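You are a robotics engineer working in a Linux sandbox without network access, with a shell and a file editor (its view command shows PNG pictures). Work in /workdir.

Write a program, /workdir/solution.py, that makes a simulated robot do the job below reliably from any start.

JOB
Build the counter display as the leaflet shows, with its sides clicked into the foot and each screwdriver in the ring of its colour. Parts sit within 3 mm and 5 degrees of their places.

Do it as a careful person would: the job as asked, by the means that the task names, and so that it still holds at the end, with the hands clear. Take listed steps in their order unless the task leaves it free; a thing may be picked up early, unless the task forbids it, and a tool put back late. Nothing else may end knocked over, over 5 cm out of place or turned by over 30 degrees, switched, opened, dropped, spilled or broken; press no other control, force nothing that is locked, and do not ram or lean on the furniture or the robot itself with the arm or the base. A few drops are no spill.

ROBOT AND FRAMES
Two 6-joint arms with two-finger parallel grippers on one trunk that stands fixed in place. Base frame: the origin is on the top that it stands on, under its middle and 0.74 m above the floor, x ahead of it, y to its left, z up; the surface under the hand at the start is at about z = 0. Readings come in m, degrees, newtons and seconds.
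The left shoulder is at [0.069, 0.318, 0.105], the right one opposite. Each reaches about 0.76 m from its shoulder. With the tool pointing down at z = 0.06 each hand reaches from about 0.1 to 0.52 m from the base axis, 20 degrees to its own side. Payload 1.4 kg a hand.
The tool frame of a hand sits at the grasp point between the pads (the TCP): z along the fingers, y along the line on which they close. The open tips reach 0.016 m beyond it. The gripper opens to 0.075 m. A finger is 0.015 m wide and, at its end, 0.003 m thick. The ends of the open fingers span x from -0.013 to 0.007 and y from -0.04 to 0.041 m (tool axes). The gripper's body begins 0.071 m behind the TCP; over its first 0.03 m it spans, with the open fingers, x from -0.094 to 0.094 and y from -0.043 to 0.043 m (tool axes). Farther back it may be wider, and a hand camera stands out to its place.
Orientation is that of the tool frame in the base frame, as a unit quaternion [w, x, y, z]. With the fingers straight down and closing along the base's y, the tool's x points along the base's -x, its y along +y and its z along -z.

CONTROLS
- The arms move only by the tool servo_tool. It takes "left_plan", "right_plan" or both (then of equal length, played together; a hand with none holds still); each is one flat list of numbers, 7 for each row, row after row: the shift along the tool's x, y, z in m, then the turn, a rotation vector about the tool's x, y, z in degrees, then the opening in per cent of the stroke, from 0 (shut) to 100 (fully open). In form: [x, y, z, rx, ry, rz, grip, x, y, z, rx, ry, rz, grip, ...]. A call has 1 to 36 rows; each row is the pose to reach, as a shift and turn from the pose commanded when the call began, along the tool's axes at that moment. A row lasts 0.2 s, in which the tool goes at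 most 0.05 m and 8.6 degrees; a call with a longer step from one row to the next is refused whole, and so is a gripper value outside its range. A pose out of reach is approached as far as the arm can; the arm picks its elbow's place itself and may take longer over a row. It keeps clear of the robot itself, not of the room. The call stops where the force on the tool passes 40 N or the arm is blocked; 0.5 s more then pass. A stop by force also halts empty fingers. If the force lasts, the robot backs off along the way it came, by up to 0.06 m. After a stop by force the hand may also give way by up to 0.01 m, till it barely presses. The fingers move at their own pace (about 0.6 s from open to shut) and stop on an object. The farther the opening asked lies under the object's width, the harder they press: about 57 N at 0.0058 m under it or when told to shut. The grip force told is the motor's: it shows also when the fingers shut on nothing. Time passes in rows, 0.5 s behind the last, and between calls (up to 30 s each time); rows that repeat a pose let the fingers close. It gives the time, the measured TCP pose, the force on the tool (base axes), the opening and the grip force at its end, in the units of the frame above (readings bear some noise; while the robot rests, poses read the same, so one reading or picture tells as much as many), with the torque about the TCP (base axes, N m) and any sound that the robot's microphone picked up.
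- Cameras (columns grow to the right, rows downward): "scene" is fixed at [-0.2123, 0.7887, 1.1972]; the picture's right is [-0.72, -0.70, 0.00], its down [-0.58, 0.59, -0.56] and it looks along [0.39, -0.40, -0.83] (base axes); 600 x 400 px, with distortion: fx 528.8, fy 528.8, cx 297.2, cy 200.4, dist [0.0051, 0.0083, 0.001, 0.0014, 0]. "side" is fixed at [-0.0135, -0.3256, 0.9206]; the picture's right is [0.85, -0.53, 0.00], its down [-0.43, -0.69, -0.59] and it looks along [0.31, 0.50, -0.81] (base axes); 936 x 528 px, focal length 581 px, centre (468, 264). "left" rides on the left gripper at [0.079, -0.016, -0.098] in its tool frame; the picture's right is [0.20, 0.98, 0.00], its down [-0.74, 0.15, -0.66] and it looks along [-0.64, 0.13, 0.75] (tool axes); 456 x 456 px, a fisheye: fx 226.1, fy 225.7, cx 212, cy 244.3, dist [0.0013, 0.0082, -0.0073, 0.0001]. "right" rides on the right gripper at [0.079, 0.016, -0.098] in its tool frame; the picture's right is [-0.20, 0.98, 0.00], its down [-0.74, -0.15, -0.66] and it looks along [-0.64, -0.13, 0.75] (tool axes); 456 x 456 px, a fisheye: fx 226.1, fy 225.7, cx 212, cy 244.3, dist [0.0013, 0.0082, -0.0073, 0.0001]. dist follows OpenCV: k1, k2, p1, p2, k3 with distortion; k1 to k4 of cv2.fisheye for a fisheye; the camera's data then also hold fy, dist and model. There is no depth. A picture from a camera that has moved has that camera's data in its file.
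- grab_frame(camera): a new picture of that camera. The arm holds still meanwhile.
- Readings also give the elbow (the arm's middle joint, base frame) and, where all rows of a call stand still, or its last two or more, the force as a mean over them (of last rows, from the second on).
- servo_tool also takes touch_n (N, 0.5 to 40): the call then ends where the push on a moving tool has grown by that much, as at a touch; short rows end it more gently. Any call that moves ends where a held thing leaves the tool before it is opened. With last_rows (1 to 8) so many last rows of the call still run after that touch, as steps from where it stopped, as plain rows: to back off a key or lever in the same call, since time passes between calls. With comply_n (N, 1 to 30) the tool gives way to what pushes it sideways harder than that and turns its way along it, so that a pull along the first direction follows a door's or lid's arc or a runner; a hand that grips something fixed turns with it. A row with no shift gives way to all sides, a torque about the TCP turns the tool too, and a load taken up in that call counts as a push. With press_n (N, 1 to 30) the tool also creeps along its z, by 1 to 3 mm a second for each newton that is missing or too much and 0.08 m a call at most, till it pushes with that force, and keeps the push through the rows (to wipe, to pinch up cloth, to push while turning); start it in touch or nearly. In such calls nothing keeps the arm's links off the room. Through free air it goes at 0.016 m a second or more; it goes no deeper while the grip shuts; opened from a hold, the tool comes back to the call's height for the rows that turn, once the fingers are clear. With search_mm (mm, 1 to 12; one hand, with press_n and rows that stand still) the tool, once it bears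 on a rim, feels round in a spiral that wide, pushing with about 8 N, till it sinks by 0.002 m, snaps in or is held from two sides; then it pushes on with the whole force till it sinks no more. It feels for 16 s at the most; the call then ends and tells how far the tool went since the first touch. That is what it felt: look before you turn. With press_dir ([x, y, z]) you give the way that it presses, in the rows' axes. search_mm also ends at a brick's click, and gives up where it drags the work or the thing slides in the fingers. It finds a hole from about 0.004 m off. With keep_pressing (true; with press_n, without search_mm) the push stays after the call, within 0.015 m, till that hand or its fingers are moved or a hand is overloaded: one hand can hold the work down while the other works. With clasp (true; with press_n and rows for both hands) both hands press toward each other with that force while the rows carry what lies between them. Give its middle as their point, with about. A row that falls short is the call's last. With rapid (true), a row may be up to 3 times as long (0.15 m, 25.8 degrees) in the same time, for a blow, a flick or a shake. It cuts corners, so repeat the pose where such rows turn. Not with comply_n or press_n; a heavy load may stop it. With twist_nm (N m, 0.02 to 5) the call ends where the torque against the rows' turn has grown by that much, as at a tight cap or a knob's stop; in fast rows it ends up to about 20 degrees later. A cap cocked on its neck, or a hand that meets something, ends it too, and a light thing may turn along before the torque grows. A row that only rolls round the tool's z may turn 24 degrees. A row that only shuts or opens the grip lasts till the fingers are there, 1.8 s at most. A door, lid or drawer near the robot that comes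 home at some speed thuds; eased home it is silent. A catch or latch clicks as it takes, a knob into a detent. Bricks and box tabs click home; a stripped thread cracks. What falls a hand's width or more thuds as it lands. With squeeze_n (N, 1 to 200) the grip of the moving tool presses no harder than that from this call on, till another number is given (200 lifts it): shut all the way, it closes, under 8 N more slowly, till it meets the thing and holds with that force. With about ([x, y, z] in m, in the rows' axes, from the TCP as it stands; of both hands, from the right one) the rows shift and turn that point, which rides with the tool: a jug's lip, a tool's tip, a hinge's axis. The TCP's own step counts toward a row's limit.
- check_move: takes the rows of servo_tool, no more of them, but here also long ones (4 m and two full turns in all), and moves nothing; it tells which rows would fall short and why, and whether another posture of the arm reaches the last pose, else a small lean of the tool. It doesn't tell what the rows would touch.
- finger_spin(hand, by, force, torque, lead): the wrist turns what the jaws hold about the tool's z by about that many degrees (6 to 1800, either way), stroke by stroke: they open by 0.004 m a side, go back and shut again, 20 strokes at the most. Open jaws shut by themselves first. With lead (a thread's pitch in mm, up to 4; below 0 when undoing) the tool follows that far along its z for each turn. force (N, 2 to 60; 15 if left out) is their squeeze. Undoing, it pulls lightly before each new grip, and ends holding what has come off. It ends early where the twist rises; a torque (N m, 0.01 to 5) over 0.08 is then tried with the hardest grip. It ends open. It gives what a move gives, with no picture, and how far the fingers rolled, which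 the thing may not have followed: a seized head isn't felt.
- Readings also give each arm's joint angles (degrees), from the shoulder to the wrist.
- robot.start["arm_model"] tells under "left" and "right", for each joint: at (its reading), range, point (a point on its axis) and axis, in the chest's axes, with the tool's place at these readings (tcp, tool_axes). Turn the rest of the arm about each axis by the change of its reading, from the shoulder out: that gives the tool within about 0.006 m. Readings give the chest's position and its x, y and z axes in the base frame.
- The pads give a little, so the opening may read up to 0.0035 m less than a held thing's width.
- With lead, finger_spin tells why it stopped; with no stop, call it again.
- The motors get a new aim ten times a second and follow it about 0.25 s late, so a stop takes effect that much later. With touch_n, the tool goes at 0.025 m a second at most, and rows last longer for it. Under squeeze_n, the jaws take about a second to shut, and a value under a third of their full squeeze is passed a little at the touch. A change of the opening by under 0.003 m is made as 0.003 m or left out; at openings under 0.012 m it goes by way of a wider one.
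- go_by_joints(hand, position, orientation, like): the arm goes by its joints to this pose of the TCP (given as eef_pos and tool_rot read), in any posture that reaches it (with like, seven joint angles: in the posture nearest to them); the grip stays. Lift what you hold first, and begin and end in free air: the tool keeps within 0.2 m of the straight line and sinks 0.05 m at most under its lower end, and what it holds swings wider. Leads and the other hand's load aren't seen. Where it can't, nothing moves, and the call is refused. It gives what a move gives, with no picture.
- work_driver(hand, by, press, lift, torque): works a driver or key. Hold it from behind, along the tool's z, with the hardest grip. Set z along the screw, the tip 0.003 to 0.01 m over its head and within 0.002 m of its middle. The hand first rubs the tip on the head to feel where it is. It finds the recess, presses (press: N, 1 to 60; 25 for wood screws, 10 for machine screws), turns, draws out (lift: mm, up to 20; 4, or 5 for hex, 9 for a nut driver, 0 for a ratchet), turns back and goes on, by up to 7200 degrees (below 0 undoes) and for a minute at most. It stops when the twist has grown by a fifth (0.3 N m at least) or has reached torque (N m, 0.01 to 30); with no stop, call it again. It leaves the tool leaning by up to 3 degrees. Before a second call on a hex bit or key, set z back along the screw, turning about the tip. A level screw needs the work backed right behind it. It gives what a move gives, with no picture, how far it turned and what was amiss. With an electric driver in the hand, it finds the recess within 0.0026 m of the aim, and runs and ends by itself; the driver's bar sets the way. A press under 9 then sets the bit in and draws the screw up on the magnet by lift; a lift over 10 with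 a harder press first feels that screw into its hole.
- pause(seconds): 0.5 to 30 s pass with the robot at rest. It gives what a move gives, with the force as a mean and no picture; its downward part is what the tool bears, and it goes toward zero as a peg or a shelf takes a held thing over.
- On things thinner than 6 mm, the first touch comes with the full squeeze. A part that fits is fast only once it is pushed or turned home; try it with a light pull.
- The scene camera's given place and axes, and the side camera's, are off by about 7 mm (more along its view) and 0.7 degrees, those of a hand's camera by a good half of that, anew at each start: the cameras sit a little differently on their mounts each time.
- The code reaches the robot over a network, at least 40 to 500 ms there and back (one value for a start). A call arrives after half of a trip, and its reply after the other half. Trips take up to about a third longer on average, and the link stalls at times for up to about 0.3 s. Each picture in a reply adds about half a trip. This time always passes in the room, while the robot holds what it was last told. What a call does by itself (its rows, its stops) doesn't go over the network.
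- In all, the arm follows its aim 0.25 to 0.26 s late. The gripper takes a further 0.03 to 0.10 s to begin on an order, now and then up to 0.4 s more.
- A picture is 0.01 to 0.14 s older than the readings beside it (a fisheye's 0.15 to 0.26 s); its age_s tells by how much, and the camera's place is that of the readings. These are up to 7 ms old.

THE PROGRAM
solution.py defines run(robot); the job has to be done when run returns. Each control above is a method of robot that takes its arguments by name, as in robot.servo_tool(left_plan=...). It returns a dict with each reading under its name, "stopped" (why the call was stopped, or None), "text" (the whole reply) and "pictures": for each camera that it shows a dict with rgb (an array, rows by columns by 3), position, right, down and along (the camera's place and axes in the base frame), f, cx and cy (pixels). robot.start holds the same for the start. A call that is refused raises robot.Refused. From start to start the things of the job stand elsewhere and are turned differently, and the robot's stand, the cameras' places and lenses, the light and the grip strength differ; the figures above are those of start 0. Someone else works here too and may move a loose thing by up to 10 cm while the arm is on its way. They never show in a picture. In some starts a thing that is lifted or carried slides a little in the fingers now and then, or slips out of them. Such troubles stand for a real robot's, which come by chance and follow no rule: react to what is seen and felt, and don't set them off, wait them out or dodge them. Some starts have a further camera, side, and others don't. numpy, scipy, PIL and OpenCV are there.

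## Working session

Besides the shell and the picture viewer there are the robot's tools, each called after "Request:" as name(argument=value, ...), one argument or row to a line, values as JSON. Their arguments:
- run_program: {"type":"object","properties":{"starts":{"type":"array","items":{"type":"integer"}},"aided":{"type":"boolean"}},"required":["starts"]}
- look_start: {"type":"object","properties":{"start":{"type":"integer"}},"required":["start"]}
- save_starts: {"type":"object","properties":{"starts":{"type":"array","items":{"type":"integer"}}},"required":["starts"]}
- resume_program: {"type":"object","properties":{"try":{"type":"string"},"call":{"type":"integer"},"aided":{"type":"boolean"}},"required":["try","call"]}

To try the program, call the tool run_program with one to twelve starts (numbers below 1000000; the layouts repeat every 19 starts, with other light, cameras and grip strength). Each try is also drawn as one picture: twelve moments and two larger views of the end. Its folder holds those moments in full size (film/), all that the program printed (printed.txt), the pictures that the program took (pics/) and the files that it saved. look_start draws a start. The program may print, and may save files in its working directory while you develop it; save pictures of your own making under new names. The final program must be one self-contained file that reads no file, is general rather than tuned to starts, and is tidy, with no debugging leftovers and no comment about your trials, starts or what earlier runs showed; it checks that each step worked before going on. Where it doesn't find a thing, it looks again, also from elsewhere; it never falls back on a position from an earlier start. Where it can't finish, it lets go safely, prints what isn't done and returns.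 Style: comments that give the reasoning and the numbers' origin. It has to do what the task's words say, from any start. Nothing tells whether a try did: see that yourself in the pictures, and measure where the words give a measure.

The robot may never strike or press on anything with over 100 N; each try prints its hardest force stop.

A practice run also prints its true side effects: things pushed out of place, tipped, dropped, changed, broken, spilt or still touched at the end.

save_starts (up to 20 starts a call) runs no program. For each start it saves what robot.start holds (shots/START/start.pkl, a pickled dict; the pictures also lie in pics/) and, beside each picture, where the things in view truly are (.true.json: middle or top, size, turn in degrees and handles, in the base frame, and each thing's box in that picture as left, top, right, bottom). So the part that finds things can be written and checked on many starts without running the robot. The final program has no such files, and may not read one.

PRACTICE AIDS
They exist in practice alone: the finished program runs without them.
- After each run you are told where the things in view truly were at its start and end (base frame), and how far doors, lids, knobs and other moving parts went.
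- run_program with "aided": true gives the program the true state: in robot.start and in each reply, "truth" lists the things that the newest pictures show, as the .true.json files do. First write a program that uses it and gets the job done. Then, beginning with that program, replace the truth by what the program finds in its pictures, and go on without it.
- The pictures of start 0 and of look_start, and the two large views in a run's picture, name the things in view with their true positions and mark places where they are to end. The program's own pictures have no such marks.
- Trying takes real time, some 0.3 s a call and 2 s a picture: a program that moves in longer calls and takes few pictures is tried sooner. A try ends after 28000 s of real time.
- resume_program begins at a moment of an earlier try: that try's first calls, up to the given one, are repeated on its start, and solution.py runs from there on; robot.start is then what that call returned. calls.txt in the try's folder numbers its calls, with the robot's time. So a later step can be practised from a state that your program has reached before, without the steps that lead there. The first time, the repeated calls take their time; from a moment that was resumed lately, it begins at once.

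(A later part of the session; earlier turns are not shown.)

```bash
cd /workdir; sed -n 331,640p src/c_vision.py
```

```text
    def __init__(self, picture, thing, shape, eye, boxes):
        self.picture, self.thing = picture, thing
        relative = inverse(eye) @ thing.place()
        edges = shape.edges
        toward = unit(inverse(relative)[:3, 3] - edges[:, :3])
        first, second = (edges[:, 6:9] * toward).sum(1), (edges[:, 9:12] * toward).sum(1)
        kinds, rim = edges[:, 13].copy(), edges[:, 13] == RIM
        outline = rim & (first * second < 0)
        crease = rim & (np.minimum(first, second) > 0.15) & ((edges[:, 6:9] * edges[:, 9:12]).sum(1) < 0.3)
        kinds[outline] = OUTLINE
        keep = (kinds == OUTLINE) | crease | (~rim & (first > 0.2))
        # Round a hole the colour lies outside, so `away` always leads off the colour.
        away = edges[:, 9:12] + edges[:, 6:9] * rim[:, None] * np.where(outline, 1, -1)[:, None]
        local = carry(relative, edges[:, :3])
        pixels = picture.pixels(local)
        tangent = (picture.pixels(local + 1e-4 * edges[:, 3:6] @ relative[:3, :3].T) - pixels) / 1e-4
        length = np.linalg.norm(tangent, axis=1)
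        facing = keep.sum()
        keep &= picture.within(pixels, 5) & (local[:, 2] > 0.01) & (length > 1e-3)
        if boxes is not None and keep.any():
            keep[keep] = ~hidden(eye[:3, 3], carry(eye, local[keep]), boxes)
        normals = unit(tangent[:, ::-1] * [1, -1])
        side = picture.pixels(local + 1e-4 * away @ relative[:3, :3].T) - pixels
        self.normals = (normals * np.sign((normals * side).sum(1))[:, None])[keep]
        self.points, self.colours, self.kinds = edges[keep, :3], edges[keep, 12], kinds[keep]
        # Samples closer than about 4 pixels share their grain, so together they count as one.
        self.worth = np.minimum(length[keep] * 3.5 * MM / 4, 1)
        self.share, self.support = keep.sum() / max(facing, 1), 0.0

    def project(self, eye):
        """Pixels, and their shift along the normals for a step of the thing in base axes."""
        points = carry(self.thing.place(), self.points)
        local = carry(inverse(eye), points)
        pixels = self.picture.pixels(local)
        moved = self.picture.pixels(local + 1e-5 * eye[:3, None, :3])
        gradient = ((moved - pixels) * self.normals).sum(-1).T / 1e-5
        return pixels, np.c_[gradient, np.cross(points, gradient)]

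    def measure(self, eye, cover, limit):
        pixels, rows = self.project(eye)
        self.reach = np.clip(2.5 * np.sqrt(((rows @ cover) * rows).sum(1) + 0.6), 2, limit)
        offsets, self.clear = self.picture.trace(pixels, self.normals, self.reach, self.colours, self.kinds)
        self.found = pixels + offsets[:, None] * self.normals
        self.support = (self.worth * (np.abs(offsets) < 1.2) * (self.clear > 0.2)).sum() / self.worth.sum()

    def equations(self, eye):
        """Six equations of unit noise for the thing's step against the camera."""
        pixels, rows = self.project(eye)
        miss = ((self.found - pixels) * self.normals).sum(1)
        noise = self.reach / 4
        weights = self.worth * self.clear / (noise ** 2 + miss ** 2)
        weights = weights / (1 + (weights * noise ** 2).sum() / 150)   # errors of the shape don't average out
        reduced = np.linalg.qr(np.vstack([np.c_[rows, miss] * np.sqrt(weights)[:, None], np.zeros((7, 7))]), "r")
        return reduced[:6, :6], reduced[:6, 6]


def borne_out(sights, thing):
    """The support (see Sight) for a thing together with all that stands on it."""
    own = [sight for sight in sights if sight.thing.rides(thing)]
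    return sum(sight.support * sight.worth.sum() for sight in own) / (sum(sight.worth.sum() for sight in own) + 1e-9)


class World:
    def __init__(self, start):
        self.nodes, self.trial, self.cover = [], np.zeros(0), np.zeros((0, 0))
        self.rng = np.random.default_rng(0)
        self.breadth = (0.0, 0.0)   # the y of the job's outermost things
        self.arms = {hand: Arm(self, hand, start) for hand in HANDS}
        # The fixed cameras are off by about 7 mm, more along their view, and 0.7 degrees.
        self.cameras = {name: self.arms[name].camera if name in HANDS else
                        Node(self, name, None, camera_pose(data), sigma=spread((6, 6, 10), 0.6))
                        for name, data in start["pictures"].items()}
        shapes = {"foot": foot_shape(), "rest": rest_shape(), "leaflet": leaflet_shape(), "sign": sign_shape()}
        shapes.update(dict.fromkeys(("first side", "second side"), side_shape()))
        shapes.update({name: rail_shape(rings) for name, rings in RINGS.items()})
        shapes.update({name: driver_shape(colour, colour in RINGS["two-hole rail"]) for name, colour in DRIVERS.items()})
        self.things = {name: Node(self, name, shape=shape) for name, shape in shapes.items()}

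    def allot(self, node, sigma):
        span = slice(len(self.trial), len(self.trial) + len(sigma))
        self.nodes.append(node)
        self.trial = np.zeros(span.stop)
        self.cover = np.pad(self.cover, (0, len(sigma)))
        self.cover[span, span] = np.diag(sigma ** 2)
        return span

    def known(self):
        return [thing for thing in self.things.values() if thing.root().pose is not None]

    def boxes(self):
        return gather([(thing.place(), thing.shape.boxes, thing.shape.shrink) for thing in self.known()])

    def arm_boxes(self):
        return join(*(arm.boxes() for arm in self.arms.values()))

    def picture(self, name, data):
        picture = Picture(self.cameras[name], data)
        picture.balance(picture.camera.place())
        return picture

    def commit(self, cover):
        for node in self.nodes:
            node.commit()
        self.trial, self.cover = np.zeros(len(self.trial)), (cover + cover.T) / 2

    def save(self):
        return [dict(vars(node)) for node in self.nodes], self.cover.copy()

    def restore(self, saved):
        for node, fields in zip(self.nodes, saved[0]):
            vars(node).update(fields)
        self.trial, self.cover = np.zeros(len(self.trial)), saved[1].copy()

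    def sights(self, picture, things):
        eye = picture.camera.place()
        boxes = join(self.arm_boxes(), self.boxes()) if things else None
        sights = [Sight(picture, thing, thing.shape, eye, boxes) for thing in things]
        return [sight for sight in sights if sight.worth.sum() > 6]

    def fit(self, picture, choose, limits):
        """Moves the trial state till the edges agree, with ever shorter searches. `choose` gives the
        sights for the present state. Gives them and the new covariance; commit makes both last."""
        camera, cover, sights = picture.camera, self.cover, []
        for k, limit in enumerate(limits):
            sights = choose() if k % 2 == 0 else sights
            if not sights:
                break
            slopes = [sight.thing.slope() - camera.slope() for sight in sights]
            eye = camera.place()
            for sight, slope in zip(sights, slopes):
                sight.measure(eye, slope @ (0.5 ** (2 * k) * self.cover + cover) @ slope.T / (1 + (k == 0)), limit)
            for _ in range(2):
                eye = camera.place()
                rows, misses = zip(*(sight.equations(eye) for sight in sights))
                rows = np.vstack([row @ slope for row, slope in zip(rows, slopes)])
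                gain = np.linalg.solve(rows @ self.cover @ rows.T + np.eye(len(rows)), rows @ self.cover).T
                self.trial = gain @ (np.concatenate(misses) + rows @ self.trial)
            cover = self.cover - gain @ rows @ self.cover
        return sights, cover

    def fit_fingers(self, picture):
        """The open fingers show how the camera sits on the hand."""
        arm = picture.camera.parent
        shape = finger_shape(arm.width)
        _, cover = self.fit(picture, lambda: [Sight(picture, arm, shape, picture.camera.place(), None)],
                            (14, 9, 6, 4, 3, 2, 2))
        self.commit(cover)

    def blur(self, picture, things):
        """By about how many pixels the things as a whole may be off in the picture."""
        eye = picture.camera.place()
        middle = np.mean([thing.place()[:3, 3] for thing in things], 0)
        slope = adjoint(shift(*-middle)) @ (np.mean([thing.slope() for thing in things], 0) - picture.camera.slope())
        off = np.sqrt(np.trace(slope[:3] @ self.cover @ slope[:3].T))
        return picture.data["f"] * off / max(np.linalg.norm(middle - eye[:3, 3]), 0.2)

    def aim(self, picture, things):
        """Where edges could be mixed up, first tries many poses of the camera against the things' colours."""
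        camera, boxes = picture.camera, self.arm_boxes()
        places = [thing.place() for thing in things]
        slope = adjoint(inverse(camera.place())) @ (camera.slope() - np.mean([t.slope() for t in things], 0))
        prior = slope @ self.cover @ slope.T + np.diag(spread(0.1, 0.01) ** 2)
        eye, mean, cover = camera.place(), np.zeros(6), 2 * prior
        for count in (1500, 500, 300, 300):
            steps = self.rng.multivariate_normal(mean, cover, count, method="cholesky")
            change = eye @ inverse(eye @ from_step(steps))
            score = -0.01 * (steps @ np.linalg.inv(prior) * steps).sum(1)
            for thing, place in zip(things, places):
                value, seen = picture.probe(thing.shape, change @ place, eye, boxes)
                score += value + seen
            best = steps[np.argsort(-score)[:15]]
            mean, cover = best.mean(0), np.cov(best.T) + 0.1 * cover
        self.trial = self.cover @ slope.T @ np.linalg.solve(prior, mean)

    def guess(self, picture, shape, stance, low, high):
        """Where on the table, between two corners, the picture's colours fit a shape that rests in
        this stance. Gives the best few poses with their scores."""
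        eye, boxes, rng = picture.camera.place(), self.arm_boxes(), self.rng
        inner = shape.probes[shape.probes[:, 4] > 0]
        places = []
        for probe in rng.choice(inner, 12):
            point = carry(stance, probe[:3])
            spots = np.c_[rng.uniform(np.subtract(low, 0.1), np.add(high, 0.1), (30000, 2)), np.full(30000, point[2])]
            pixels = picture.pixels(carry(inverse(eye), spots))
            spots = spots[picture.within(pixels) & (sample(picture.likeness(int(probe[3])), pixels[None])[0] > 0.5)]
            if len(spots):
                yaws = rng.uniform(-180, 180, 900)
                places.append(np.c_[(rng.choice(spots, 900) - carry(turn(2, yaws), point))[:, :2], yaws])
        if not places:
            return []

        def poses(rows):
            return shift(rows[:, 0], rows[:, 1]) @ turn(2, rows[:, 2]) @ stance

        def score(rows):
            value, seen = picture.probe(shape, poses(rows), eye, boxes)
            return np.where(((rows[:, :2] > low) & (rows[:, :2] < high)).all(1), value / (seen + 0.25), -1)

        places = np.vstack(places)
        scores, starts = score(places), []
        for _ in range(12):
            starts.append(places[scores.argmax()])
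            apart = places - starts[-1]
            scores[(np.hypot(*apart[:, :2].T) < 0.025) & (np.abs(wrap(apart[:, 2])) < 20)] = -2
        best = np.array(starts)
        for scale in (1, 0.6, 0.35, 0.2):
            tries = best[:, None] + rng.normal(size=(len(best), 100, 3)) * np.multiply([0.009, 0.009, 6], scale)
            order = np.argsort(-score(tries.reshape(-1, 3)).reshape(len(best), -1), 1)[:, :5, None]
            best = np.take_along_axis(tries, order, 1).mean(1)
        scores, found = score(best), []
        for k in np.argsort(-scores):
            if scores[k] > max(0.25, 0.75 * scores.max()) and all(
                    np.hypot(*(best[k] - best[j])[:2]) > 0.008 or abs(wrap(best[k, 2] - best[j, 2])) > 8 for j in found):
                found.append(k)
        return [(poses(best[[k]])[0], scores[k]) for k in found[:4]]

    def members(self, thing):
        return [other for other in self.things.values() if other.rides(thing)]

    def colours(self, picture, thing, place):
        """A shape with the probes of a thing and of all that stands on it, less those that they
        would hide from each other at about this place."""
        members, shape = self.members(thing), Shape()
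        if len(members) == 1:
            return thing.shape
        eye = carry(inverse(place), picture.camera.place()[:3, 3])
        for member in members:
            probes = member.shape.probes
            points = carry(member.pose_in(thing), probes[:, :3])
            others = gather([(other.pose_in(thing), other.shape.boxes, 0) for other in members if other is not member])
            # Where a colour must not be, what stands behind counts as well.
            clear = ~hidden(eye, points + (points - eye) * (probes[:, 4:] < 0), others)
            shape.probes = np.vstack([shape.probes, np.c_[points, probes[:, 3:]][clear]])
        return shape

    def find(self, picture, thing, low, high, mark=0):
        """Looks for a thing that rests on the table or in the rest. It counts as found where its
        colours fit and most of its edges are there. Gives the new mark, if that beats the old one."""
        camera, before, members = picture.camera, self.save(), self.members(thing)
        best, last = before, thing.lost if thing.pose is None else thing.place()
        for stance, sigma in thing.shape.stances:
            for pose, score in self.guess(picture, self.colours(picture, thing, last), stance, low, high):
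                if self.taken(thing, pose):
                    continue
                if thing.name in ("foot", "rest") and last is not None and pose[:3, 0] @ last[:3, 0] < 0:
                    pose = pose @ turn(2, 180)   # they look alike from both ends
                # The guess shares the camera's error, which may be far more than its own.
                thing.reset(camera, inverse(camera.place()) @ pose, np.zeros(6))
                thing.loosen(spread((5, 5, 10), (3, 3, 4)), inverse(stance))
                thing.settle(stance, sigma)
                sights, cover = self.fit(picture, lambda: self.sights(picture, members), (8, 6, 4, 3, 2, 2))
                self.commit(cover)
                support = borne_out(sights, thing)
                if support > thing.shape.proof - 0.1 * (len(members) > 1):
                    new = score + support * (0.5 + 0.5 * max(sight.share for sight in sights))
                    best, mark = (self.save(), new) if new > mark else (best, mark)
                self.restore(before)
        self.restore(best)
        return mark

    def find_near(self, picture, thing, sights):
        """Checks whether a thing on the table fits better somewhere near by, where someone may have put it."""
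        place = thing.place()
        value, seen = picture.probe(self.colours(picture, thing, place), place[None], picture.camera.place(), self.arm_boxes())
        share = max((sight.share for sight in sights if sight.thing.rides(thing)), default=0)
        mark = max(value[0] / (seen[0] + 0.25) + borne_out(sights, thing) * (0.5 + 0.5 * share) + 0.2, 0.9)
        return self.find(picture, thing, place[:2, 3] - 0.14, place[:2, 3] + 0.14, mark) > mark

    def refit(self, picture, thing, sigma, about=np.eye(4)):
        """For a thing that may have moved farther than its edges are searched for: starts from many
        poses and keeps the one that the picture bears out best. Gives its support."""
        before = self.save()
        best, mark, support = before, 0, 0
        for k in range(14):
            thing.pose = thing.pose @ about @ from_step(self.rng.normal(size=6) * sigma * min(k / 5, 1.3)) @ inverse(about)
            thing.loosen(sigma / 2, about)
            sights, cover = self.fit(picture, lambda: self.sights(picture, [thing]), (10, 7, 5, 3, 2, 2))
            self.commit(cover)
            if sights and sights[0].support ** 3 * sights[0].worth.sum() > 1.1 * mark:
                best, mark, support = self.save(), sights[0].support ** 3 * sights[0].worth.sum(), sights[0].support
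            self.restore(before)
        self.restore(best if support > 0.55 else before)
        return support

    def taken(self, thing, pose):
        """Whether the thing would lie inside another one there."""
        middle = carry(pose, thing.shape.boxes[:, 0].mean(0))
        return any(other.distance(middle) < 0.003 for other in self.known() if not other.rides(thing))

    def find_in_rest(self, picture):
        """The rest looks alike from both ends; what stands in it tells which is which."""
        rest, before = self.things["rest"], self.save()
        parts, best, mark = [self.things[name] for name in IN_REST], before, 0.7
        for flip in (0, 180):
            rest.turn_over(turn(2, flip))
            for part in parts:
                part.reset(rest, IN_REST[part.name], np.maximum(part.shape.stances[0][1], spread(0.7, 0.4)))
            sights, cover = self.fit(picture, lambda: self.sights(picture, [rest, *parts]), (6, 4, 3, 3, 2, 2))
            self.commit(cover)
            supports = [sight.support for sight in sights if sight.thing in parts and sight.worth.sum() > 20]
            if len(supports) == len(parts) and np.mean(supports) > mark:
                best, mark = self.save(), np.mean(supports)
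            self.restore(before)
        self.restore(best)
```

```bash
cd /workdir; cat src/d_planner.py src/e_robot.py
```

```text
# ---------------------------------------------------------------------------------------------
# Keeping clear of the room
# ---------------------------------------------------------------------------------------------

FAR = 0.03            # clearances beyond this don't matter
TRAVEL_GAP = 0.02     # the arm trails its aim and cuts corners by a centimetre or so
JOINT_REACH = np.array([0.35, 0.4, 0.35, 0.25, 0.17, 0.1]) * np.pi / 180   # m that the hand sweeps per degree


def fixtures(world):
    """Boxes round the trunk, and over the neighbouring work, which is not looked at: its parts are
    under 80 mm high and its leaflets stand in line with ours."""
    room = Shape()
    room.box((-400, -55, 0), (50, 55, 900))
    room.box((700, -1500, 0), (900, 1500, 900))
    for y in (-300, 300):
        room.box((15, y - 45, 0), (105, y + 45, 140))
    for near, far, height in ((world.breadth[0] / MM - 100, -1500, 80), (world.breadth[1] / MM + 130, 1500, 40)):
        room.box((130, near, 0), (700, far, height))
        room.box((540, near, 0), (700, far, 280))
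    return gather([(np.eye(4), room.boxes, 0)])


class Space:
    """The free room for one arm with the given opening. `load` is a thing and its pose in the hand.
    The other arm counts as it stands or at `other_joints`, and `berth` wider."""

    def __init__(self, world, arm, width, load=None, ignore=(), others=True, other_joints=None, berth=0.0):
        self.world, self.arm = world, arm
        self.spheres = arm_spheres(width)
        camera = arm.camera.pose @ shift(z=-0.012)
        self.spheres[-1] = np.vstack([self.spheres[-1], [*camera[:3, 3], 0.022]])
        if load:
            skin = carry(load[1], load[0].shape.skin())   # it may have turned in the pads by 3 degrees
            self.spheres[-1] = np.vstack([self.spheres[-1], np.c_[skin, 0.05 * np.linalg.norm(skin, axis=1)]])
        boxes = [fixtures(world), *(gather([(t.place(), t.shape.boxes, 0)]) for t in world.known()
                                    if not t.rides(arm) and t not in ignore)]
        for other in world.arms.values():
            if other is not arm and others:
                joints = other.read_joints if other_joints is None else other_joints
                lens = other.links(joints)[-1] @ other.camera.pose @ shift(z=-0.012)
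                poses, half = join(other.boxes(joints), (lens[None], np.full((1, 3), 0.025)))
                boxes.append((poses, half + berth))
        self.poses, self.half = join(*boxes)
        self.local = inverse(self.poses)
        self.bounds = (np.abs(self.poses[:, :3, :3]) @ self.half[..., None])[..., 0] + FAR

    def clearance(self, joints, low=False):
        """The least distance to anything for each posture of a stack. A low hand may skim the table."""
        links = self.arm.links(joints)
        parts = [carry(pose, spheres[:, :3]) for pose, spheres in zip(links[1:], self.spheres)]
        points, radii = np.concatenate(parts, 1), np.concatenate(self.spheres)[:, 3]
        out = np.minimum((points[..., 2] - radii).min(1) * (20 if low else 1), FAR)
        for link, middle, half in ((links[1], (0, 0, 0.13), (0.035, 0.04, 0.15)), (links[2], (0.09, 0, 0.05), (0.11, 0.03, 0.04))):
            own = box_distance(carry(inverse(link), parts[-1]) - middle, np.array(half)) - self.spheres[-1][:, 3]
            out = np.minimum(out, own.min(1))
        return np.minimum(out, self.distance(points, radii))

    def distance(self, points, radii):
        """The least distance to the room's boxes for each set of spheres in a stack."""
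        out = np.full(len(points), FAR)
        least, most = (points - radii[:, None]).min(1), (points + radii[:, None]).max(1)
        middles = self.poses[:, None, :3, 3]
        near = ((least < middles + self.bounds[:, None]) & (most > middles - self.bounds[:, None])).all(-1)
        for k in np.flatnonzero(near.any(1)):
            distance = box_distance(carry(self.local[k], points[near[k]]), self.half[k]) - radii
            out[near[k]] = np.minimum(out[near[k]], distance.min(1))
        return out

    def rate(self, *stages, need=0.003):
        """How safely the hand can take true poses: up to 1, and under 0 where it can't. Each stage
        is a stack, and the worst stage counts."""
        out = np.ones(len(stages[0]))
        for tools in stages:
            for part in np.array_split(np.flatnonzero(out > 0), len(out) // 400 + 1):
                if len(part):
                    joints, room = self.arm.solve(tools[part])
                    out[part] = np.minimum(out[part], (room - 2) / 10)
                    joints, part = joints[out[part] > 0], part[out[part] > 0]
                if len(part):
                    out[part] = np.minimum(out[part], (self.clearance(joints, low=True) - need) / 0.008)
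        return out

    def route(self, start, goal):
        """Postures from start to goal with free straight joint moves between them. Two trees of
        such moves grow from the ends till they meet; then the way is pulled taut."""
        ends, rng = np.array([start, goal]), self.world.rng
        gaps, room, gain = self.clearance(ends), min(joint_room(ends).min() - 1, 3), 0.12

        def length(steps):
            return np.linalg.norm(steps * JOINT_REACH, axis=-1)

        def advance(a, b):
            """The postures from a toward b, as far as they are free, and whether that is all the way.
            Near its ends, a way only has to gain room step by step."""
            line = np.linspace(a, b, int(length(b - a) / 0.012) + 2)[1:]
            wanted = np.minimum((gaps - 0.002 + gain * length(line[:, None] - ends)).min(1), TRAVEL_GAP)
            free = np.logical_and.accumulate((self.clearance(line) > wanted) & (joint_room(line) > room))
            return line[free], free[-1]

        def grow(tree, target):
            """Each tree holds its postures, and for each the way to it from the root."""
            nodes, ways = tree
            near = length(np.array(nodes) - target).argmin()
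            line, reached = advance(nodes[near], target)
            for node in line[::-1][::5][::-1]:
                nodes.append(node)
                ways.append([*ways[near], node])
            return reached

        trees = [([end], [[end]]) for end in ends]
        for k in range(4000):
            gain = 0.12 if k < 1000 else 0.04
            own, other = trees[k % 2], trees[1 - k % 2]
            if k:
                about = own[0][rng.integers(len(own[0]))] if rng.uniform() < 0.5 else start + rng.uniform() * (goal - start)
                grow(own, about + rng.normal(size=6) * rng.choice([0.3, 1, 1.6]) * [20, 20, 20, 25, 25, 35])
            if grow(other, own[0][-1]):
                way = trees[0][1][-1] + trees[1][1][-1][-2::-1]
                break
        else:
            raise Trouble(f"no free way for the {self.arm.name} arm")
        for _ in range(100 * (len(way) > 2)):
            i, j = np.sort(rng.choice(len(way) - 1, 2, replace=False)) if len(way) > 2 else (0, 0)
            a, b = (way[n] + rng.choice([out, rng.uniform()]) * (way[n + 1] - way[n]) for n, out in ((i, 0), (j, 1)))
            shorter = [*way[:i + 1], a, b, *way[j + 1:]]
            shorter = [shorter[0], *(q for p, q in zip(shorter, shorter[1:]) if length(q - p) > 1e-9)]
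            # Each corner costs a stop, which is worth about 50 mm of way.
            if (length(np.diff(shorter, axis=0)) + 0.05).sum() < (length(np.diff(way, axis=0)) + 0.05).sum() and advance(a, b)[1]:
                way = shorter
        return way
# ---------------------------------------------------------------------------------------------
# Moving and looking
# ---------------------------------------------------------------------------------------------

STROKE = 0.075
# Degrees that each joint gives per N m, measured by pressing: its motor's spring and its flex.
GIVE = np.array([0.72, 0.77, 0.87, 6.0, 6.3, 6.3])
PARK = {"left": np.array([70.0, -35, 105, 55, 0, 0]), "right": np.array([-45.0, -35, 105, 55, 0, 0])}
TABLE = (np.array([0.0, -0.65]), np.array([0.62, 0.9]))   # the part of the table that the arms reach
SURE = 1.35   # a mark from World.find that only the thing itself gets
# Postures that keep the hand over 0.24 m high. The second set is for what the first did not show.
SWEEPS = [{"left": [(10, -25, 95, 75, 0, 0), (-25, -15, 85, 80, -20, -45), (-60, -30, 100, 80, 15, 10),
                    (25, -5, 75, 80, 25, 50), (50, -40, 103, 82, -5, -10), (80, -30, 100, 80, -20, 20)],
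           "right": [(5, -35, 100, 82, 0, 0), (35, -15, 85, 80, 20, 45), (65, -5, 75, 80, -20, -20)]},
          {"left": [(100, -10, 80, 80, 0, 60), (35, 5, 65, 80, 0, -60), (-10, -45, 104, 82, 0, 0),
                    (-45, 5, 65, 80, 0, 60), (-70, -10, 80, 80, 0, -60)],
           "right": [(-20, -10, 80, 80, 0, -50), (25, -40, 103, 82, 0, 0), (50, 10, 60, 80, 0, 60)]}]


class Worker:
    def __init__(self, robot):
        self.robot, self.world = robot, World(robot.start)
        self.things, self.arms = self.world.things, self.world.arms
        self.grips = dict.fromkeys(HANDS, 100.0)
        self.sounds = ""
        for hand in HANDS:
            self.world.fit_fingers(self.world.picture(hand, robot.start["pictures"][hand]))

    def play(self, arm, reads, grip=None, slack=None):
        """Sends poses, given as they would be read in free air. arm.aim is that pose for the
        present command. A move with `slack` is a free one: it teaches how far the arm comes to rest
        off its command, and counts as held up where that changes by more than the way explains."""
        far, turned = gap(np.array([arm.aim, *reads[:-1]]), np.array(reads))
        way = np.maximum(far, 0.003 * turned).sum()
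        if grip is not None:
            self.grips[arm.name] = float(np.clip(100 * grip / STROKE, 0, 100))
        for k in range(0, len(reads), 26):   # so few rows never turn by half a turn
            steps = to_step(inverse(arm.aim) @ np.array(reads[k:k + 26]))
            rows = np.c_[steps[:, :3], np.degrees(steps[:, 3:]), np.full(len(steps), self.grips[arm.name])]
            try:
                reply = self.robot.servo_tool(**{arm.name + "_plan": rows.ravel().tolist()})
            except self.robot.Refused as refusal:
                raise Trouble(f"a move was refused: {refusal}") from None
            self.sounds += str(reply.get("heard", ""))
            for each in self.arms.values():
                each.note(reply)
            if reply["stopped"]:
                arm.aim = arm.read
                raise Trouble(f"the {arm.name} arm was stopped: {reply['stopped']}")
            arm.aim = reads[k + len(steps) - 1]
        if slack:
            if gap(arm.aim, arm.read)[0] > slack + min(0.15 * way, 0.02):
                raise Trouble(f"the {arm.name} arm was held up")
            # Each rest scatters by about 0.8 mm, so a short move is believed only by half.
            arm.aim = between(arm.aim, arm.read, min(1.0, 0.5 + way / 0.04))

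    def line(self, arm, joints, pace=0.012):
        """Readings on the straight way to a posture. The last is repeated, as the arm follows late."""
        goal = link_poses(arm.base, joints)[-1]
        far, turned = gap(arm.aim, goal)
        count = int(max(far, turned * 0.003) / pace) + 1
        return [*between(arm.aim, goal, np.arange(1, count + 1) / count), goal, goal]

    def posture(self, arm, tool):
        joints, room = arm.solve(tool)
        if room < -1 or not np.allclose(arm.links(joints)[-1], tool, atol=0.003):
            raise Trouble(f"out of the {arm.name} arm's reach")
        return joints

    def move(self, arm, tool, tolerance=0.003, pace=0.012):
        """Goes straight to a true pose, then works off what friction left over."""
        for _ in range(4):
            self.play(arm, self.line(arm, self.posture(arm, tool), pace), slack=max(2 * tolerance, 0.007))
            far, turned = gap(arm.place(), tool)
            if max(far, turned * 0.002) < tolerance:
                break

    def bear(self, arm, tool, force=0.0, pace=0.004):
        """Holds a true pose and bears down with a force. The joints are springs, so each is aimed
        beyond its place by its own share of the load; a plain downward aim would tip the wrist."""
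        joints = self.posture(arm, tool)
        down = np.array([0, 0, -force])
        torques = joint_axes(*arm.truth(joints)).T @ np.r_[down, np.cross(tool[:3, 3], down)]
        self.play(arm, self.line(arm, joints + GIVE * torques, pace))

    def held(self, arm):
        return next((thing for thing in self.world.known() if thing.parent is arm), None)

    def space(self, arm, **options):
        thing = self.held(arm)
        return Space(self.world, arm, arm.width, thing and (thing, thing.pose), **options)

    def travel(self, arm, joints):
        """Goes to a posture by a free way."""
        way, reads = self.space(arm).route(arm.read_joints, joints), []
        for a, b in zip(way, way[1:]):
            poses = link_poses(arm.base, np.linspace(a, b, 20))[-1]
            far, turned = gap(poses[:-1], poses[1:])
            count = int(19 * max(far.max() / 0.036, turned.max() / 6.5) * np.pi / 2) + 1
            shares = (1 - np.cos(np.pi * np.arange(1, count + 1) / count)) / 2   # eases in and out
            reads += list(link_poses(arm.base, a + np.outer(shares, b - a))[-1])
        self.play(arm, reads + reads[-1:] * 2, slack=0.01)

    def grip(self, arm, width):
        self.play(arm, [arm.aim] * 2, width)

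    def snap(self, name):
        return self.world.picture(name, self.robot.grab_frame(camera=name)["pictures"][name])

    def look(self, name, picture=None):
        """Fits a new picture. Gives the sights by thing; those that it doesn't bear out change nothing."""
        world, picture = self.world, picture or self.snap(name)
        things, doubted, aimed = world.known(), {}, False
        for thing in things:
            if thing.parent in self.arms.values():
                thing.loosen(spread(0.3, 0.3), inverse(thing.pose))
        while True:
            standing = [s.thing for s in world.sights(picture, things) if not s.thing.rides(picture.camera.parent)]
            if standing and (aimed or world.blur(picture, standing) > 4):
                world.aim(picture, standing)
            sights, cover = world.fit(picture, lambda: world.sights(picture, things), (10, 7, 5, 3, 2, 2))
            weak = [sight for sight in sights if sight.support < 0.45]
            if not weak:
                world.commit(cover)
                break
            world.trial = np.zeros(len(world.trial))
            if not aimed and len(weak) > 0.5 * len(sights):
                aimed = True
                continue
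            doubted.update({sight.thing: sight for sight in weak})
            things = [thing for thing in things if thing not in doubted]
        return picture, {**doubted, **{sight.thing: sight for sight in sights}}

    def rise(self, arm):
        """Straight up from the start, till the hand is above everything. That high, the wrist only
        reaches with the fingers tilted outward."""
        tool, yaw = arm.place(), turn(2, arm.read_joints[0])
        goal = shift(*tool[:2, 3], 0.29) @ yaw @ turn(1, -36) @ inverse(shift(*tool[:3, 3]) @ yaw) @ tool
        self.move(arm, goal, 0.02, pace=0.02)

    def discover(self, picture, sights, marks):
        """Looks in a picture for all that is not yet surely found. The parts lie round the foot."""
        foot, rest = self.things["foot"], self.things["rest"]
        for thing in self.things.values():
            if thing in sights and sights[thing].support < 0.3 and sights[thing].worth.sum() > 20:
                marks[thing] = 0
            if thing.name in IN_REST or (thing.name in DRIVERS and not picture.fisheye) or marks[thing] > SURE:
                continue
            if thing is foot:
                marks[thing] = self.world.find(picture, thing, *TABLE, marks[thing])
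            elif foot.pose is not None and not any(other.parent is thing for other in self.things.values()):
                middle = foot.place()[:2, 3]
                marks[thing] = self.world.find(picture, thing, np.maximum(TABLE[0], middle - 0.5),
                                               np.minimum(TABLE[1], middle + 0.5), marks[thing])
        if rest.pose is not None and self.things["sign"].pose is None and picture.fisheye:
            self.world.find_in_rest(picture)

    def survey(self):
        """Finds all parts. The sweeps, with the wrists turned this way and that, also show the arms' errors."""
        marks = dict.fromkeys(self.things.values(), 0)
        for hand, arm in self.arms.items():
            if arm.place()[2, 3] < 0.2:
                self.rise(arm)
            self.travel(arm, PARK[hand])
        for name in self.world.cameras:
            if name not in HANDS:
                self.discover(*self.look(name), marks)
        for sweeps in SWEEPS:
            for hand, arm in self.arms.items():
                for joints in sweeps[hand]:
                    self.travel(arm, np.array(joints, float))
                    picture = self.snap(hand)
                    self.world.fit_fingers(picture)
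                    self.discover(*self.look(hand, picture), marks)
                self.travel(arm, PARK[hand])
            missing = [thing.name for thing in self.things.values() if thing.pose is None]
            if not missing:
                break
        if set(missing) - {"leaflet"}:
            raise Trouble("not found: " + ", ".join(missing))
        across = [thing.place()[1, 3] for thing in self.world.known() if thing.name not in RINGS]
        self.world.breadth = (min(across), max(across))
```

```bash
cd /workdir; cat src/f_grasps.py
```

```text
# ---------------------------------------------------------------------------------------------
# Ways to hold each part, and the choice among them
# ---------------------------------------------------------------------------------------------

TIP_REACH, TIP_FRONT = 0.016, 0.007   # the fingers' ends in the tool's z and x
GOOD = 0.35   # a rating (see Space.rate) that leaves room for the errors of a real grip
BUILD_X = 0.32   # the foot's x at which the arms reach all of the display best


class Holds:
    """Tool poses in a thing's axes, each with a cost. `width` is the thing's between the pads,
    `opening` the fingers' on the way in, `lift` how far up it is free, `back` how far the hand
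    draws back till the fingers are clear of it."""

    def __init__(self, poses, costs, width, opening, lift, back):
        self.poses, self.costs = poses, costs
        self.width, self.opening, self.lift, self.back = width, opening, lift, back


def tilted(degrees):
    """Fingers down, then tilted toward +x; the camera is on the side of -x."""
    return turn(1, -degrees) @ DOWN


def tip_depth(tilt):
    """How far the fingers' ends lie under the TCP."""
    return TIP_REACH * np.cos(np.radians(tilt)) + TIP_FRONT * np.abs(np.sin(np.radians(tilt)))


def foot_holds():
    """By the 15 mm wall between a slot and the end. 11 mm deep, the finger in the slot is 6 mm thick."""
    end, way, tilt = grid([-1, 1], [0, 180], [-30, -15, 0, 15, 30])
    poses = shift(0, end * 0.1225, 0.015 + tip_depth(tilt)) @ turn(2, way) @ tilted(tilt)
    return Holds(poses, np.abs(tilt) / 100, 0.015, 0.021, 0.0, 0.03)


def side_holds():
    """By the upper step, right over the tab, so that the push for the click goes straight."""
    x, z, tilt = grid([-0.005, 0.003, 0.012, 0.02], [0.08, 0.088, 0.096], np.arange(10, 56, 5))
    costs = np.abs(tilt - 30) / 60 + np.abs(x) * 10 + (z > 0.09) * 0.15
    return Holds(shift(x, 0, z) @ tilted(tilt), costs, 0.009, 0.032, 0.03, 0.04)


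def rail_holds(lower):
    """Across its width, with the tips just over the table. The lower rail ends 10 mm before the upper
    one, where a finger is 12 to 18 mm thick: it is taken less deep, with the fingers' thick backs raised."""
    y, way, tilt = grid(np.arange(-0.075, 0.076, 0.015), [-90, 90], [-5, 5, 15, 25] if lower else np.arange(-30, 41, 10))
    # Gripped a little toward the camera's far end, both slots are in the picture.
    costs = np.abs(y + 0.015 * np.sign(way)) * 8 + np.abs(tilt) / (40 if lower else 100)
    poses = shift(0, y, (0.006 if lower else 0.003) + tip_depth(tilt)) @ turn(2, way) @ tilted(tilt)
    return Holds(poses, costs, 0.04, 0.058, 0.025, 0.025)


def sign_holds():
    """By its upper edge or its ends. Off the middle, its weight twists it in the pads."""
    y, z, way, tilt = grid(np.arange(-0.11, 0.111, 0.02), [0.058, 0.078, 0.098], [-90, 90], np.arange(-30, 101, 10))
    # The fingers reach at most 45 mm in over an edge, and don't lie along one.
    along = np.sign(way) * np.sin(np.radians(tilt))
    depth = np.minimum((0.11 - z) / np.maximum(np.cos(np.radians(tilt)), 1e-3), (0.13 + y * np.sign(along)) / (np.abs(along) + 1e-3))
    keep = (depth < 0.045) & ((z < 0.09) | (np.abs(tilt) < 75))
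    return Holds((shift(0, y, z) @ turn(2, way) @ tilted(tilt))[keep], np.abs(y[keep]) * 3, 0.005, 0.032, 0.042, 0.06)


def driver_holds(shape):
    """By the handle's thick part, across the corners that stand out as it lies. Beside something
    tall the hand also leans sideways."""
    along, way, tilt, lean = grid([0.034] if shape.butt < 0.08 else [0.058, 0.074], [0, 180],
                                  [-33, -20, -10, 0, 10, 20, 27, 33], [0, -13, 13])
    height = 0.002 + tip_depth(tilt) * np.cos(np.radians(lean)) + 0.024 * np.abs(np.sin(np.radians(lean)))
    lying = shift(-along, 0, 0.0125) @ turn(0, lean) @ up(height - 0.0125) @ turn(1, -tilt) @ turn(2, way) @ DOWN
    # The fingers should point toward the tip: then the hand slopes down when the driver is upright.
    costs = np.abs(tilt - 23) / 100 + np.abs(along - 0.6 * shape.butt) * 5 + np.abs(lean) / 25
    return Holds(inverse(shape.stances[0][0]) @ lying, costs, 0.027, 0.044, 0.03, 0.035)


def holds_for(thing):
    if thing.name in DRIVERS:
        return driver_holds(thing.shape)
    if thing.name in RINGS:
        return rail_holds(thing.name == "two-hole rail")
    return sign_holds() if thing.name == "sign" else side_holds()


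def up(height):
    return shift(z=height)


def worth(*ratings):
    """Ratings of the stages of one plan as one number: mostly the worst counts."""
    least = np.minimum.reduce(np.broadcast_arrays(*ratings))
    return np.where(least > 0, least + sum(ratings) / (2 * len(ratings)), -np.inf)


def footprint(thing, levels):
    """Points round a thing that lies on each of these level poses, just clear of what it lies on."""
    outline = np.unique(carry(thing.shape.stances[0][0], thing.shape.skin(0.02))[:, :2].round(4), axis=0)
    return carry(levels, np.c_[outline, np.full(len(outline), 0.013)])


def floor_room(world, points, ignore):
    """The room round each set of points in a stack, the arms left aside."""
    return Space(world, world.arms["left"], 0, ignore=ignore, others=False).distance(points, np.zeros(points.shape[1]))


def turning_way(world):
    """A way for the foot to slide till it faces the robot: to a pivot, round it, and on to where the
    arms can build. Gives its poses, and the loose parts that lie in that way."""
    foot, rng, count = world.things["foot"], world.rng, 1500
    loose = [thing for thing in world.known() if thing.name in (*RINGS, *DRIVERS)]
    here = np.tile([*foot.place()[:2, 3], heading(foot.place()[:3, 0])], (count, 1))
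    pivot = here + rng.normal(size=(count, 3)) * [0.04, 0.04, 0]
    end = pivot * [0, 1, 0] + [BUILD_X, 0, 0] + rng.normal(size=(count, 3)) * [0.02, 0.02, 4]
    if abs(here[0, 2]) > 150:   # either way round will do
        end[::2, 2] += 360 * np.sign(here[0, 2])
    corners = [here, pivot, np.c_[pivot[:, :2], end[:, 2]], end]
    rows = np.concatenate([np.linspace(a, b, steps + 1, axis=1)[:, 1:] for a, b, steps in
                           zip(corners, corners[1:], (3, int(abs(here[0, 2]) / 10) + 1, 3))], 1)
    ways = shift(rows[..., 0], rows[..., 1]) @ turn(2, rows[..., 2])
    points = footprint(foot, ways).reshape(count, -1, 3)
    room = floor_room(world, points, [foot, *loose])
    gaps = np.array([thing.distance(points).min(1) for thing in loose])
    blocking = gaps < 0.004
    length = sum(np.linalg.norm((b - a)[:, :2], axis=1) for a, b in zip(corners, corners[1:]))
    # A part that has to be laid aside counts as much as 25 mm of room.
    scores = (np.minimum(room, np.where(blocking, FAR, gaps).min(0)) + room - 0.025 * blocking.sum(0)
              - 0.05 * length - 0.2 * np.abs(end[:, 0] - BUILD_X))
    best = np.where(room > 0.004, scores, -np.inf).argmax()
    if room[best] <= 0.004:
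        raise Trouble("there is no room to turn the foot")
    return np.concatenate([[foot.place()], ways[best]]), [thing for thing, blocks in zip(loose, blocking[:, best]) if blocks]


class Planner:
    """Rates the ways to bring one thing to one of its goals (true poses), coming down from `rise`
    over it. Where no hold serves from end to end, a panel changes hands, and a rail or a driver is
    laid down on the way and taken anew."""

    def __init__(self, world, thing, goals, rise, ignore=()):
        self.world, self.thing, self.holds = world, thing, holds_for(thing)
        self.goals, self.rise, self.ignore = goals, rise, [thing, *ignore]
        self.arms = list(world.arms.values())
        self.fits = self.clear_of_itself()
        # By arm and hold: how it would do at the best of the goals.
        self.wanted = np.array([np.minimum(self.places(arm, self.holds.poses).max(1), self.fits) for arm in self.arms])

    def space(self, arm, width, **options):
        return Space(self.world, arm, width, others=False, **{"ignore": [self.thing], **options})

    def places(self, arm, holds):
        """Ratings by hold and goal."""
        tools = (self.goals @ holds[:, None]).reshape(-1, 4, 4)
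        space = self.space(arm, self.holds.width + 0.008, ignore=self.ignore)
        return space.rate(up(self.rise) @ tools, tools, up(self.rise / 2) @ tools,
                          tools @ shift(z=-self.holds.back)).reshape(len(holds), -1)

    def picks(self, arm, places, holds):
        """Ratings for taking the thing up or laying it down, by hold and place."""
        tools = (places @ holds[:, None]).reshape(-1, 4, 4)
        return self.space(arm, self.holds.opening).rate(
            tools, tools @ shift(z=-self.holds.back), up(self.holds.lift) @ tools, need=0.001).reshape(len(holds), -1)

    def clear_of_itself(self):
        """Ratings of the room between the hand's body and the thing, by hold."""
        spheres = self.space(self.arms[0], self.holds.opening).spheres[-1]
        spheres, boxes = spheres[spheres[:, 2] < -0.07], self.thing.shape.boxes
        points = carry(self.holds.poses, spheres[:, :3])[:, :, None] - boxes[:, 0]
        return np.minimum(((box_distance(points, boxes[:, 1]).min(2) - spheres[:, 3]).min(1) - 0.002) / 0.008, 1)

    def pick(self):
        """The arm and hold to take the thing with."""
        holds = self.holds
        picks = np.array([np.minimum(self.picks(arm, self.thing.place(), holds.poses)[:, 0], self.fits) for arm in self.arms])
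        scores = worth(picks, self.wanted) - holds.costs
        if np.minimum(picks, self.wanted).flat[scores.argmax()] < GOOD:
            onward = self.relayed() if self.thing.name in IN_REST else self.set_aside(picks)
            scores = np.maximum(scores, worth(picks, onward) - holds.costs - 0.6)
        if not np.isfinite(scores.max()):
            raise Trouble(f"no hand can take the {self.thing.name} where it is")
        arm, hold = np.unravel_index(scores.argmax(), scores.shape)
        return self.arms[arm], holds.poses[hold]

    def set_aside(self, picks):
        """Ratings by arm and hold for laying the thing on a better spot."""
        spots, ratings = self.spots()
        onward = np.zeros(picks.shape)
        for k, arm in enumerate(self.arms):
            best = np.argsort(self.holds.costs - 2 * picks[k])[:20]
            onward[k, best] = np.minimum(self.picks(arm, spots, self.holds.poses[best]), ratings).max(1, initial=0)
        return onward

    def spots(self):
        """Free places on the table and on the rest, each rated by how well the thing could go on from there."""
        world, thing, holds, rng, count = self.world, self.thing, self.holds, self.world.rng, 1200
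        level = np.concatenate([
            shift(rng.uniform(0.1, 0.48, count), rng.uniform(*world.breadth, count)) @ turn(2, rng.uniform(-180, 180, count)),
            world.things["rest"].place() @ shift(rng.uniform(-0.06, 0.06, 60), rng.uniform(-0.03, 0.06, 60), REST_TOP * MM)
            @ turn(2, rng.choice([0, 180], 60) + rng.uniform(-20, 20, 60))])
        spots = (level @ thing.shape.stances[0][0])[floor_room(world, footprint(thing, level), [thing]) > 0.012][-250:]
        ratings = np.zeros(len(spots))
        for arm, wanted in zip(self.arms, self.wanted):
            best = np.argsort(holds.costs - wanted)[:12]
            picks = np.minimum(self.picks(arm, spots, holds.poses[best]), wanted[best, None])
            ratings = np.maximum(ratings, (picks * (1 - 0.5 * holds.costs[best, None])).max(0))
        order = np.argsort(-ratings)[:100]
        return spots[order], ratings[order]

    def spot(self):
        """Where the hand that holds the thing should lay it down."""
        spots, ratings = self.spots()
        # If the thing has slid deeper between the fingers, it drops the last millimetres.
        scores = worth(self.picks(self.thing.parent, up(0.005) @ spots, inverse(self.thing.pose)[None])[0],
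                       np.maximum(ratings, 0.01))
        if not len(spots) or not np.isfinite(scores.max()):
            raise Trouble(f"no place to lay the {self.thing.name} down")
        return spots[scores.argmax()]

    def relayed(self):
        """Ratings by arm and hold for bringing the thing to a goal through one or two changes of hand."""
        holds = self.holds
        apart = np.minimum(hands_apart(holds.poses, holds.poses), self.fits) * (1 - 0.5 * holds.costs)
        once = np.minimum(apart, self.wanted[::-1, None]).max(2)
        return np.maximum(once, 0.6 * np.minimum(apart, once[::-1, None]).max(2))

    def meeting(self, giver, taker):
        """The posture in which one hand should hold the thing out, and the other's hold."""
        world, holds, k = self.world, self.holds, self.arms.index(taker)
        given = inverse(self.thing.pose)
        onward = np.maximum(self.wanted[k], 0.6 * self.relayed()[k])
        scores = worth(onward, self.fits, hands_apart(given[None], holds.poses)[0]) - holds.costs
        centre = np.array([0.32, 0, 0.28])
        postures = postures_toward(giver, centre, 40000)
        poses = giver.links(postures)[-1] @ self.thing.pose
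        middles = carry(poses, self.thing.shape.boxes[:, 0].mean(0))
        keep = np.flatnonzero((np.abs(middles - centre) < [0.12, 0.18, 0.12]).all(1))[:1500]
        stages = [poses[keep] @ given @ shift(z=-back) for back in (0, holds.back)]
        keep = keep[self.space(giver, holds.opening, load=(self.thing, self.thing.pose)).rate(*stages, need=0.02) > 0.8]
        for hold in holds.poses[np.argsort(-scores)[:min(30, np.isfinite(scores).sum())]]:
            stages = [poses[keep] @ hold @ shift(z=-back) for back in (0, holds.back + 0.02)]
            rated = self.space(taker, holds.opening).rate(*stages, need=0.02)
            for j in np.argsort(-rated)[:min(6, (rated > 0.8).sum())]:
                space = Space(world, taker, holds.opening, other_joints=postures[keep[j]], ignore=[self.thing])
                if space.rate(*(stage[[j]] for stage in stages), need=0.008)[0] > 0.5:
                    return postures[keep[j]], hold
        raise Trouble(f"no way to hand the {self.thing.name} over")


def hands_apart(first, second):
    """Ratings of the room between two hands on one panel, for each pair of holds."""
    x, z, radii = np.array([(-2, 4, 15), (-15, -22, 24), (-30, -48, 36), (-72, -72, 28), (-15, -80, 26),
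                            (-44, -120, 33), (-44, -166, 38), (30, -126, 15), (79, -105, 30)]).T * MM
    centres = np.c_[x, 0 * x, z]
    points = carry(second, centres).astype(np.float32)
    gaps = [(np.linalg.norm(points[:, :, None] - own, axis=-1) - radii - radii[:, None]).min((1, 2))
            for own in carry(first, centres).astype(np.float32)]
    # The wrists can't turn far enough for hands that point right at each other.
    facing = np.degrees(np.arccos(np.clip(first[:, :3, 2] @ second[:, :3, 2].T, -1, 1)))
    return np.minimum(np.minimum((np.array(gaps) - 0.015) / 0.025, (135 - facing) / 25), 1)


def postures_toward(arm, point, count):
    """Random postures, clear of the joints' limits, that reach roughly toward a point."""
    joints = arm.world.rng.uniform([-55, -40, 30, -40, -60, -100], [55, 70, 140, 80, 60, 100], (count, 6))
    joints[:, 0] += heading(point - arm.base[:3, 3])
    return joints[joint_room(joints) > 6]


def plan_view(world, arm, points, facing, others=(None,)):
    """A posture from which the hand's camera shows the points from near by, as nearly against the
    direction `facing` as it can, and clear of these postures of the other arm. Gives a score, too."""
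    spaces = [Space(world, arm, arm.width, other_joints=joints, berth=0.01) for joints in others]
    room = join(*(other.boxes() for other in world.arms.values() if other is not arm), world.boxes())
    joints, views = postures_toward(arm, points.mean(0), 20000), [(0, arm.read_joints)]
    for scatter in (8, 4, 0):
        eyes = arm.links(joints)[-1] @ arm.camera.pose
        local = carry(inverse(eyes), points)
        distance = np.linalg.norm(local, axis=-1)
        square = np.clip(unit(eyes[:, :3, 3] - points.mean(0)) @ facing, 0, 0.9)
        scores = square ** 2 / np.maximum(distance.mean(1), 0.2) * ((local[..., 2] / distance).min(1) > 0.68)
        best = np.argsort(-scores * (joint_room(joints) > 6))[:800]
        for space in spaces:
            best = best[space.clearance(joints[best]) > FAR - MM]
        views += [(scores[k] * (1 - hidden(eyes[k, :3, 3], points, join(room, arm.boxes(joints[k]))).mean()) ** 2, joints[k])
                  for k in best[:120]]
        views.sort(key=lambda view: -view[0])
        joints = np.repeat([view[1] for view in views[:10]], 200, 0)
        joints = joints + scatter * world.rng.normal(size=joints.shape)
    return views[0]
```

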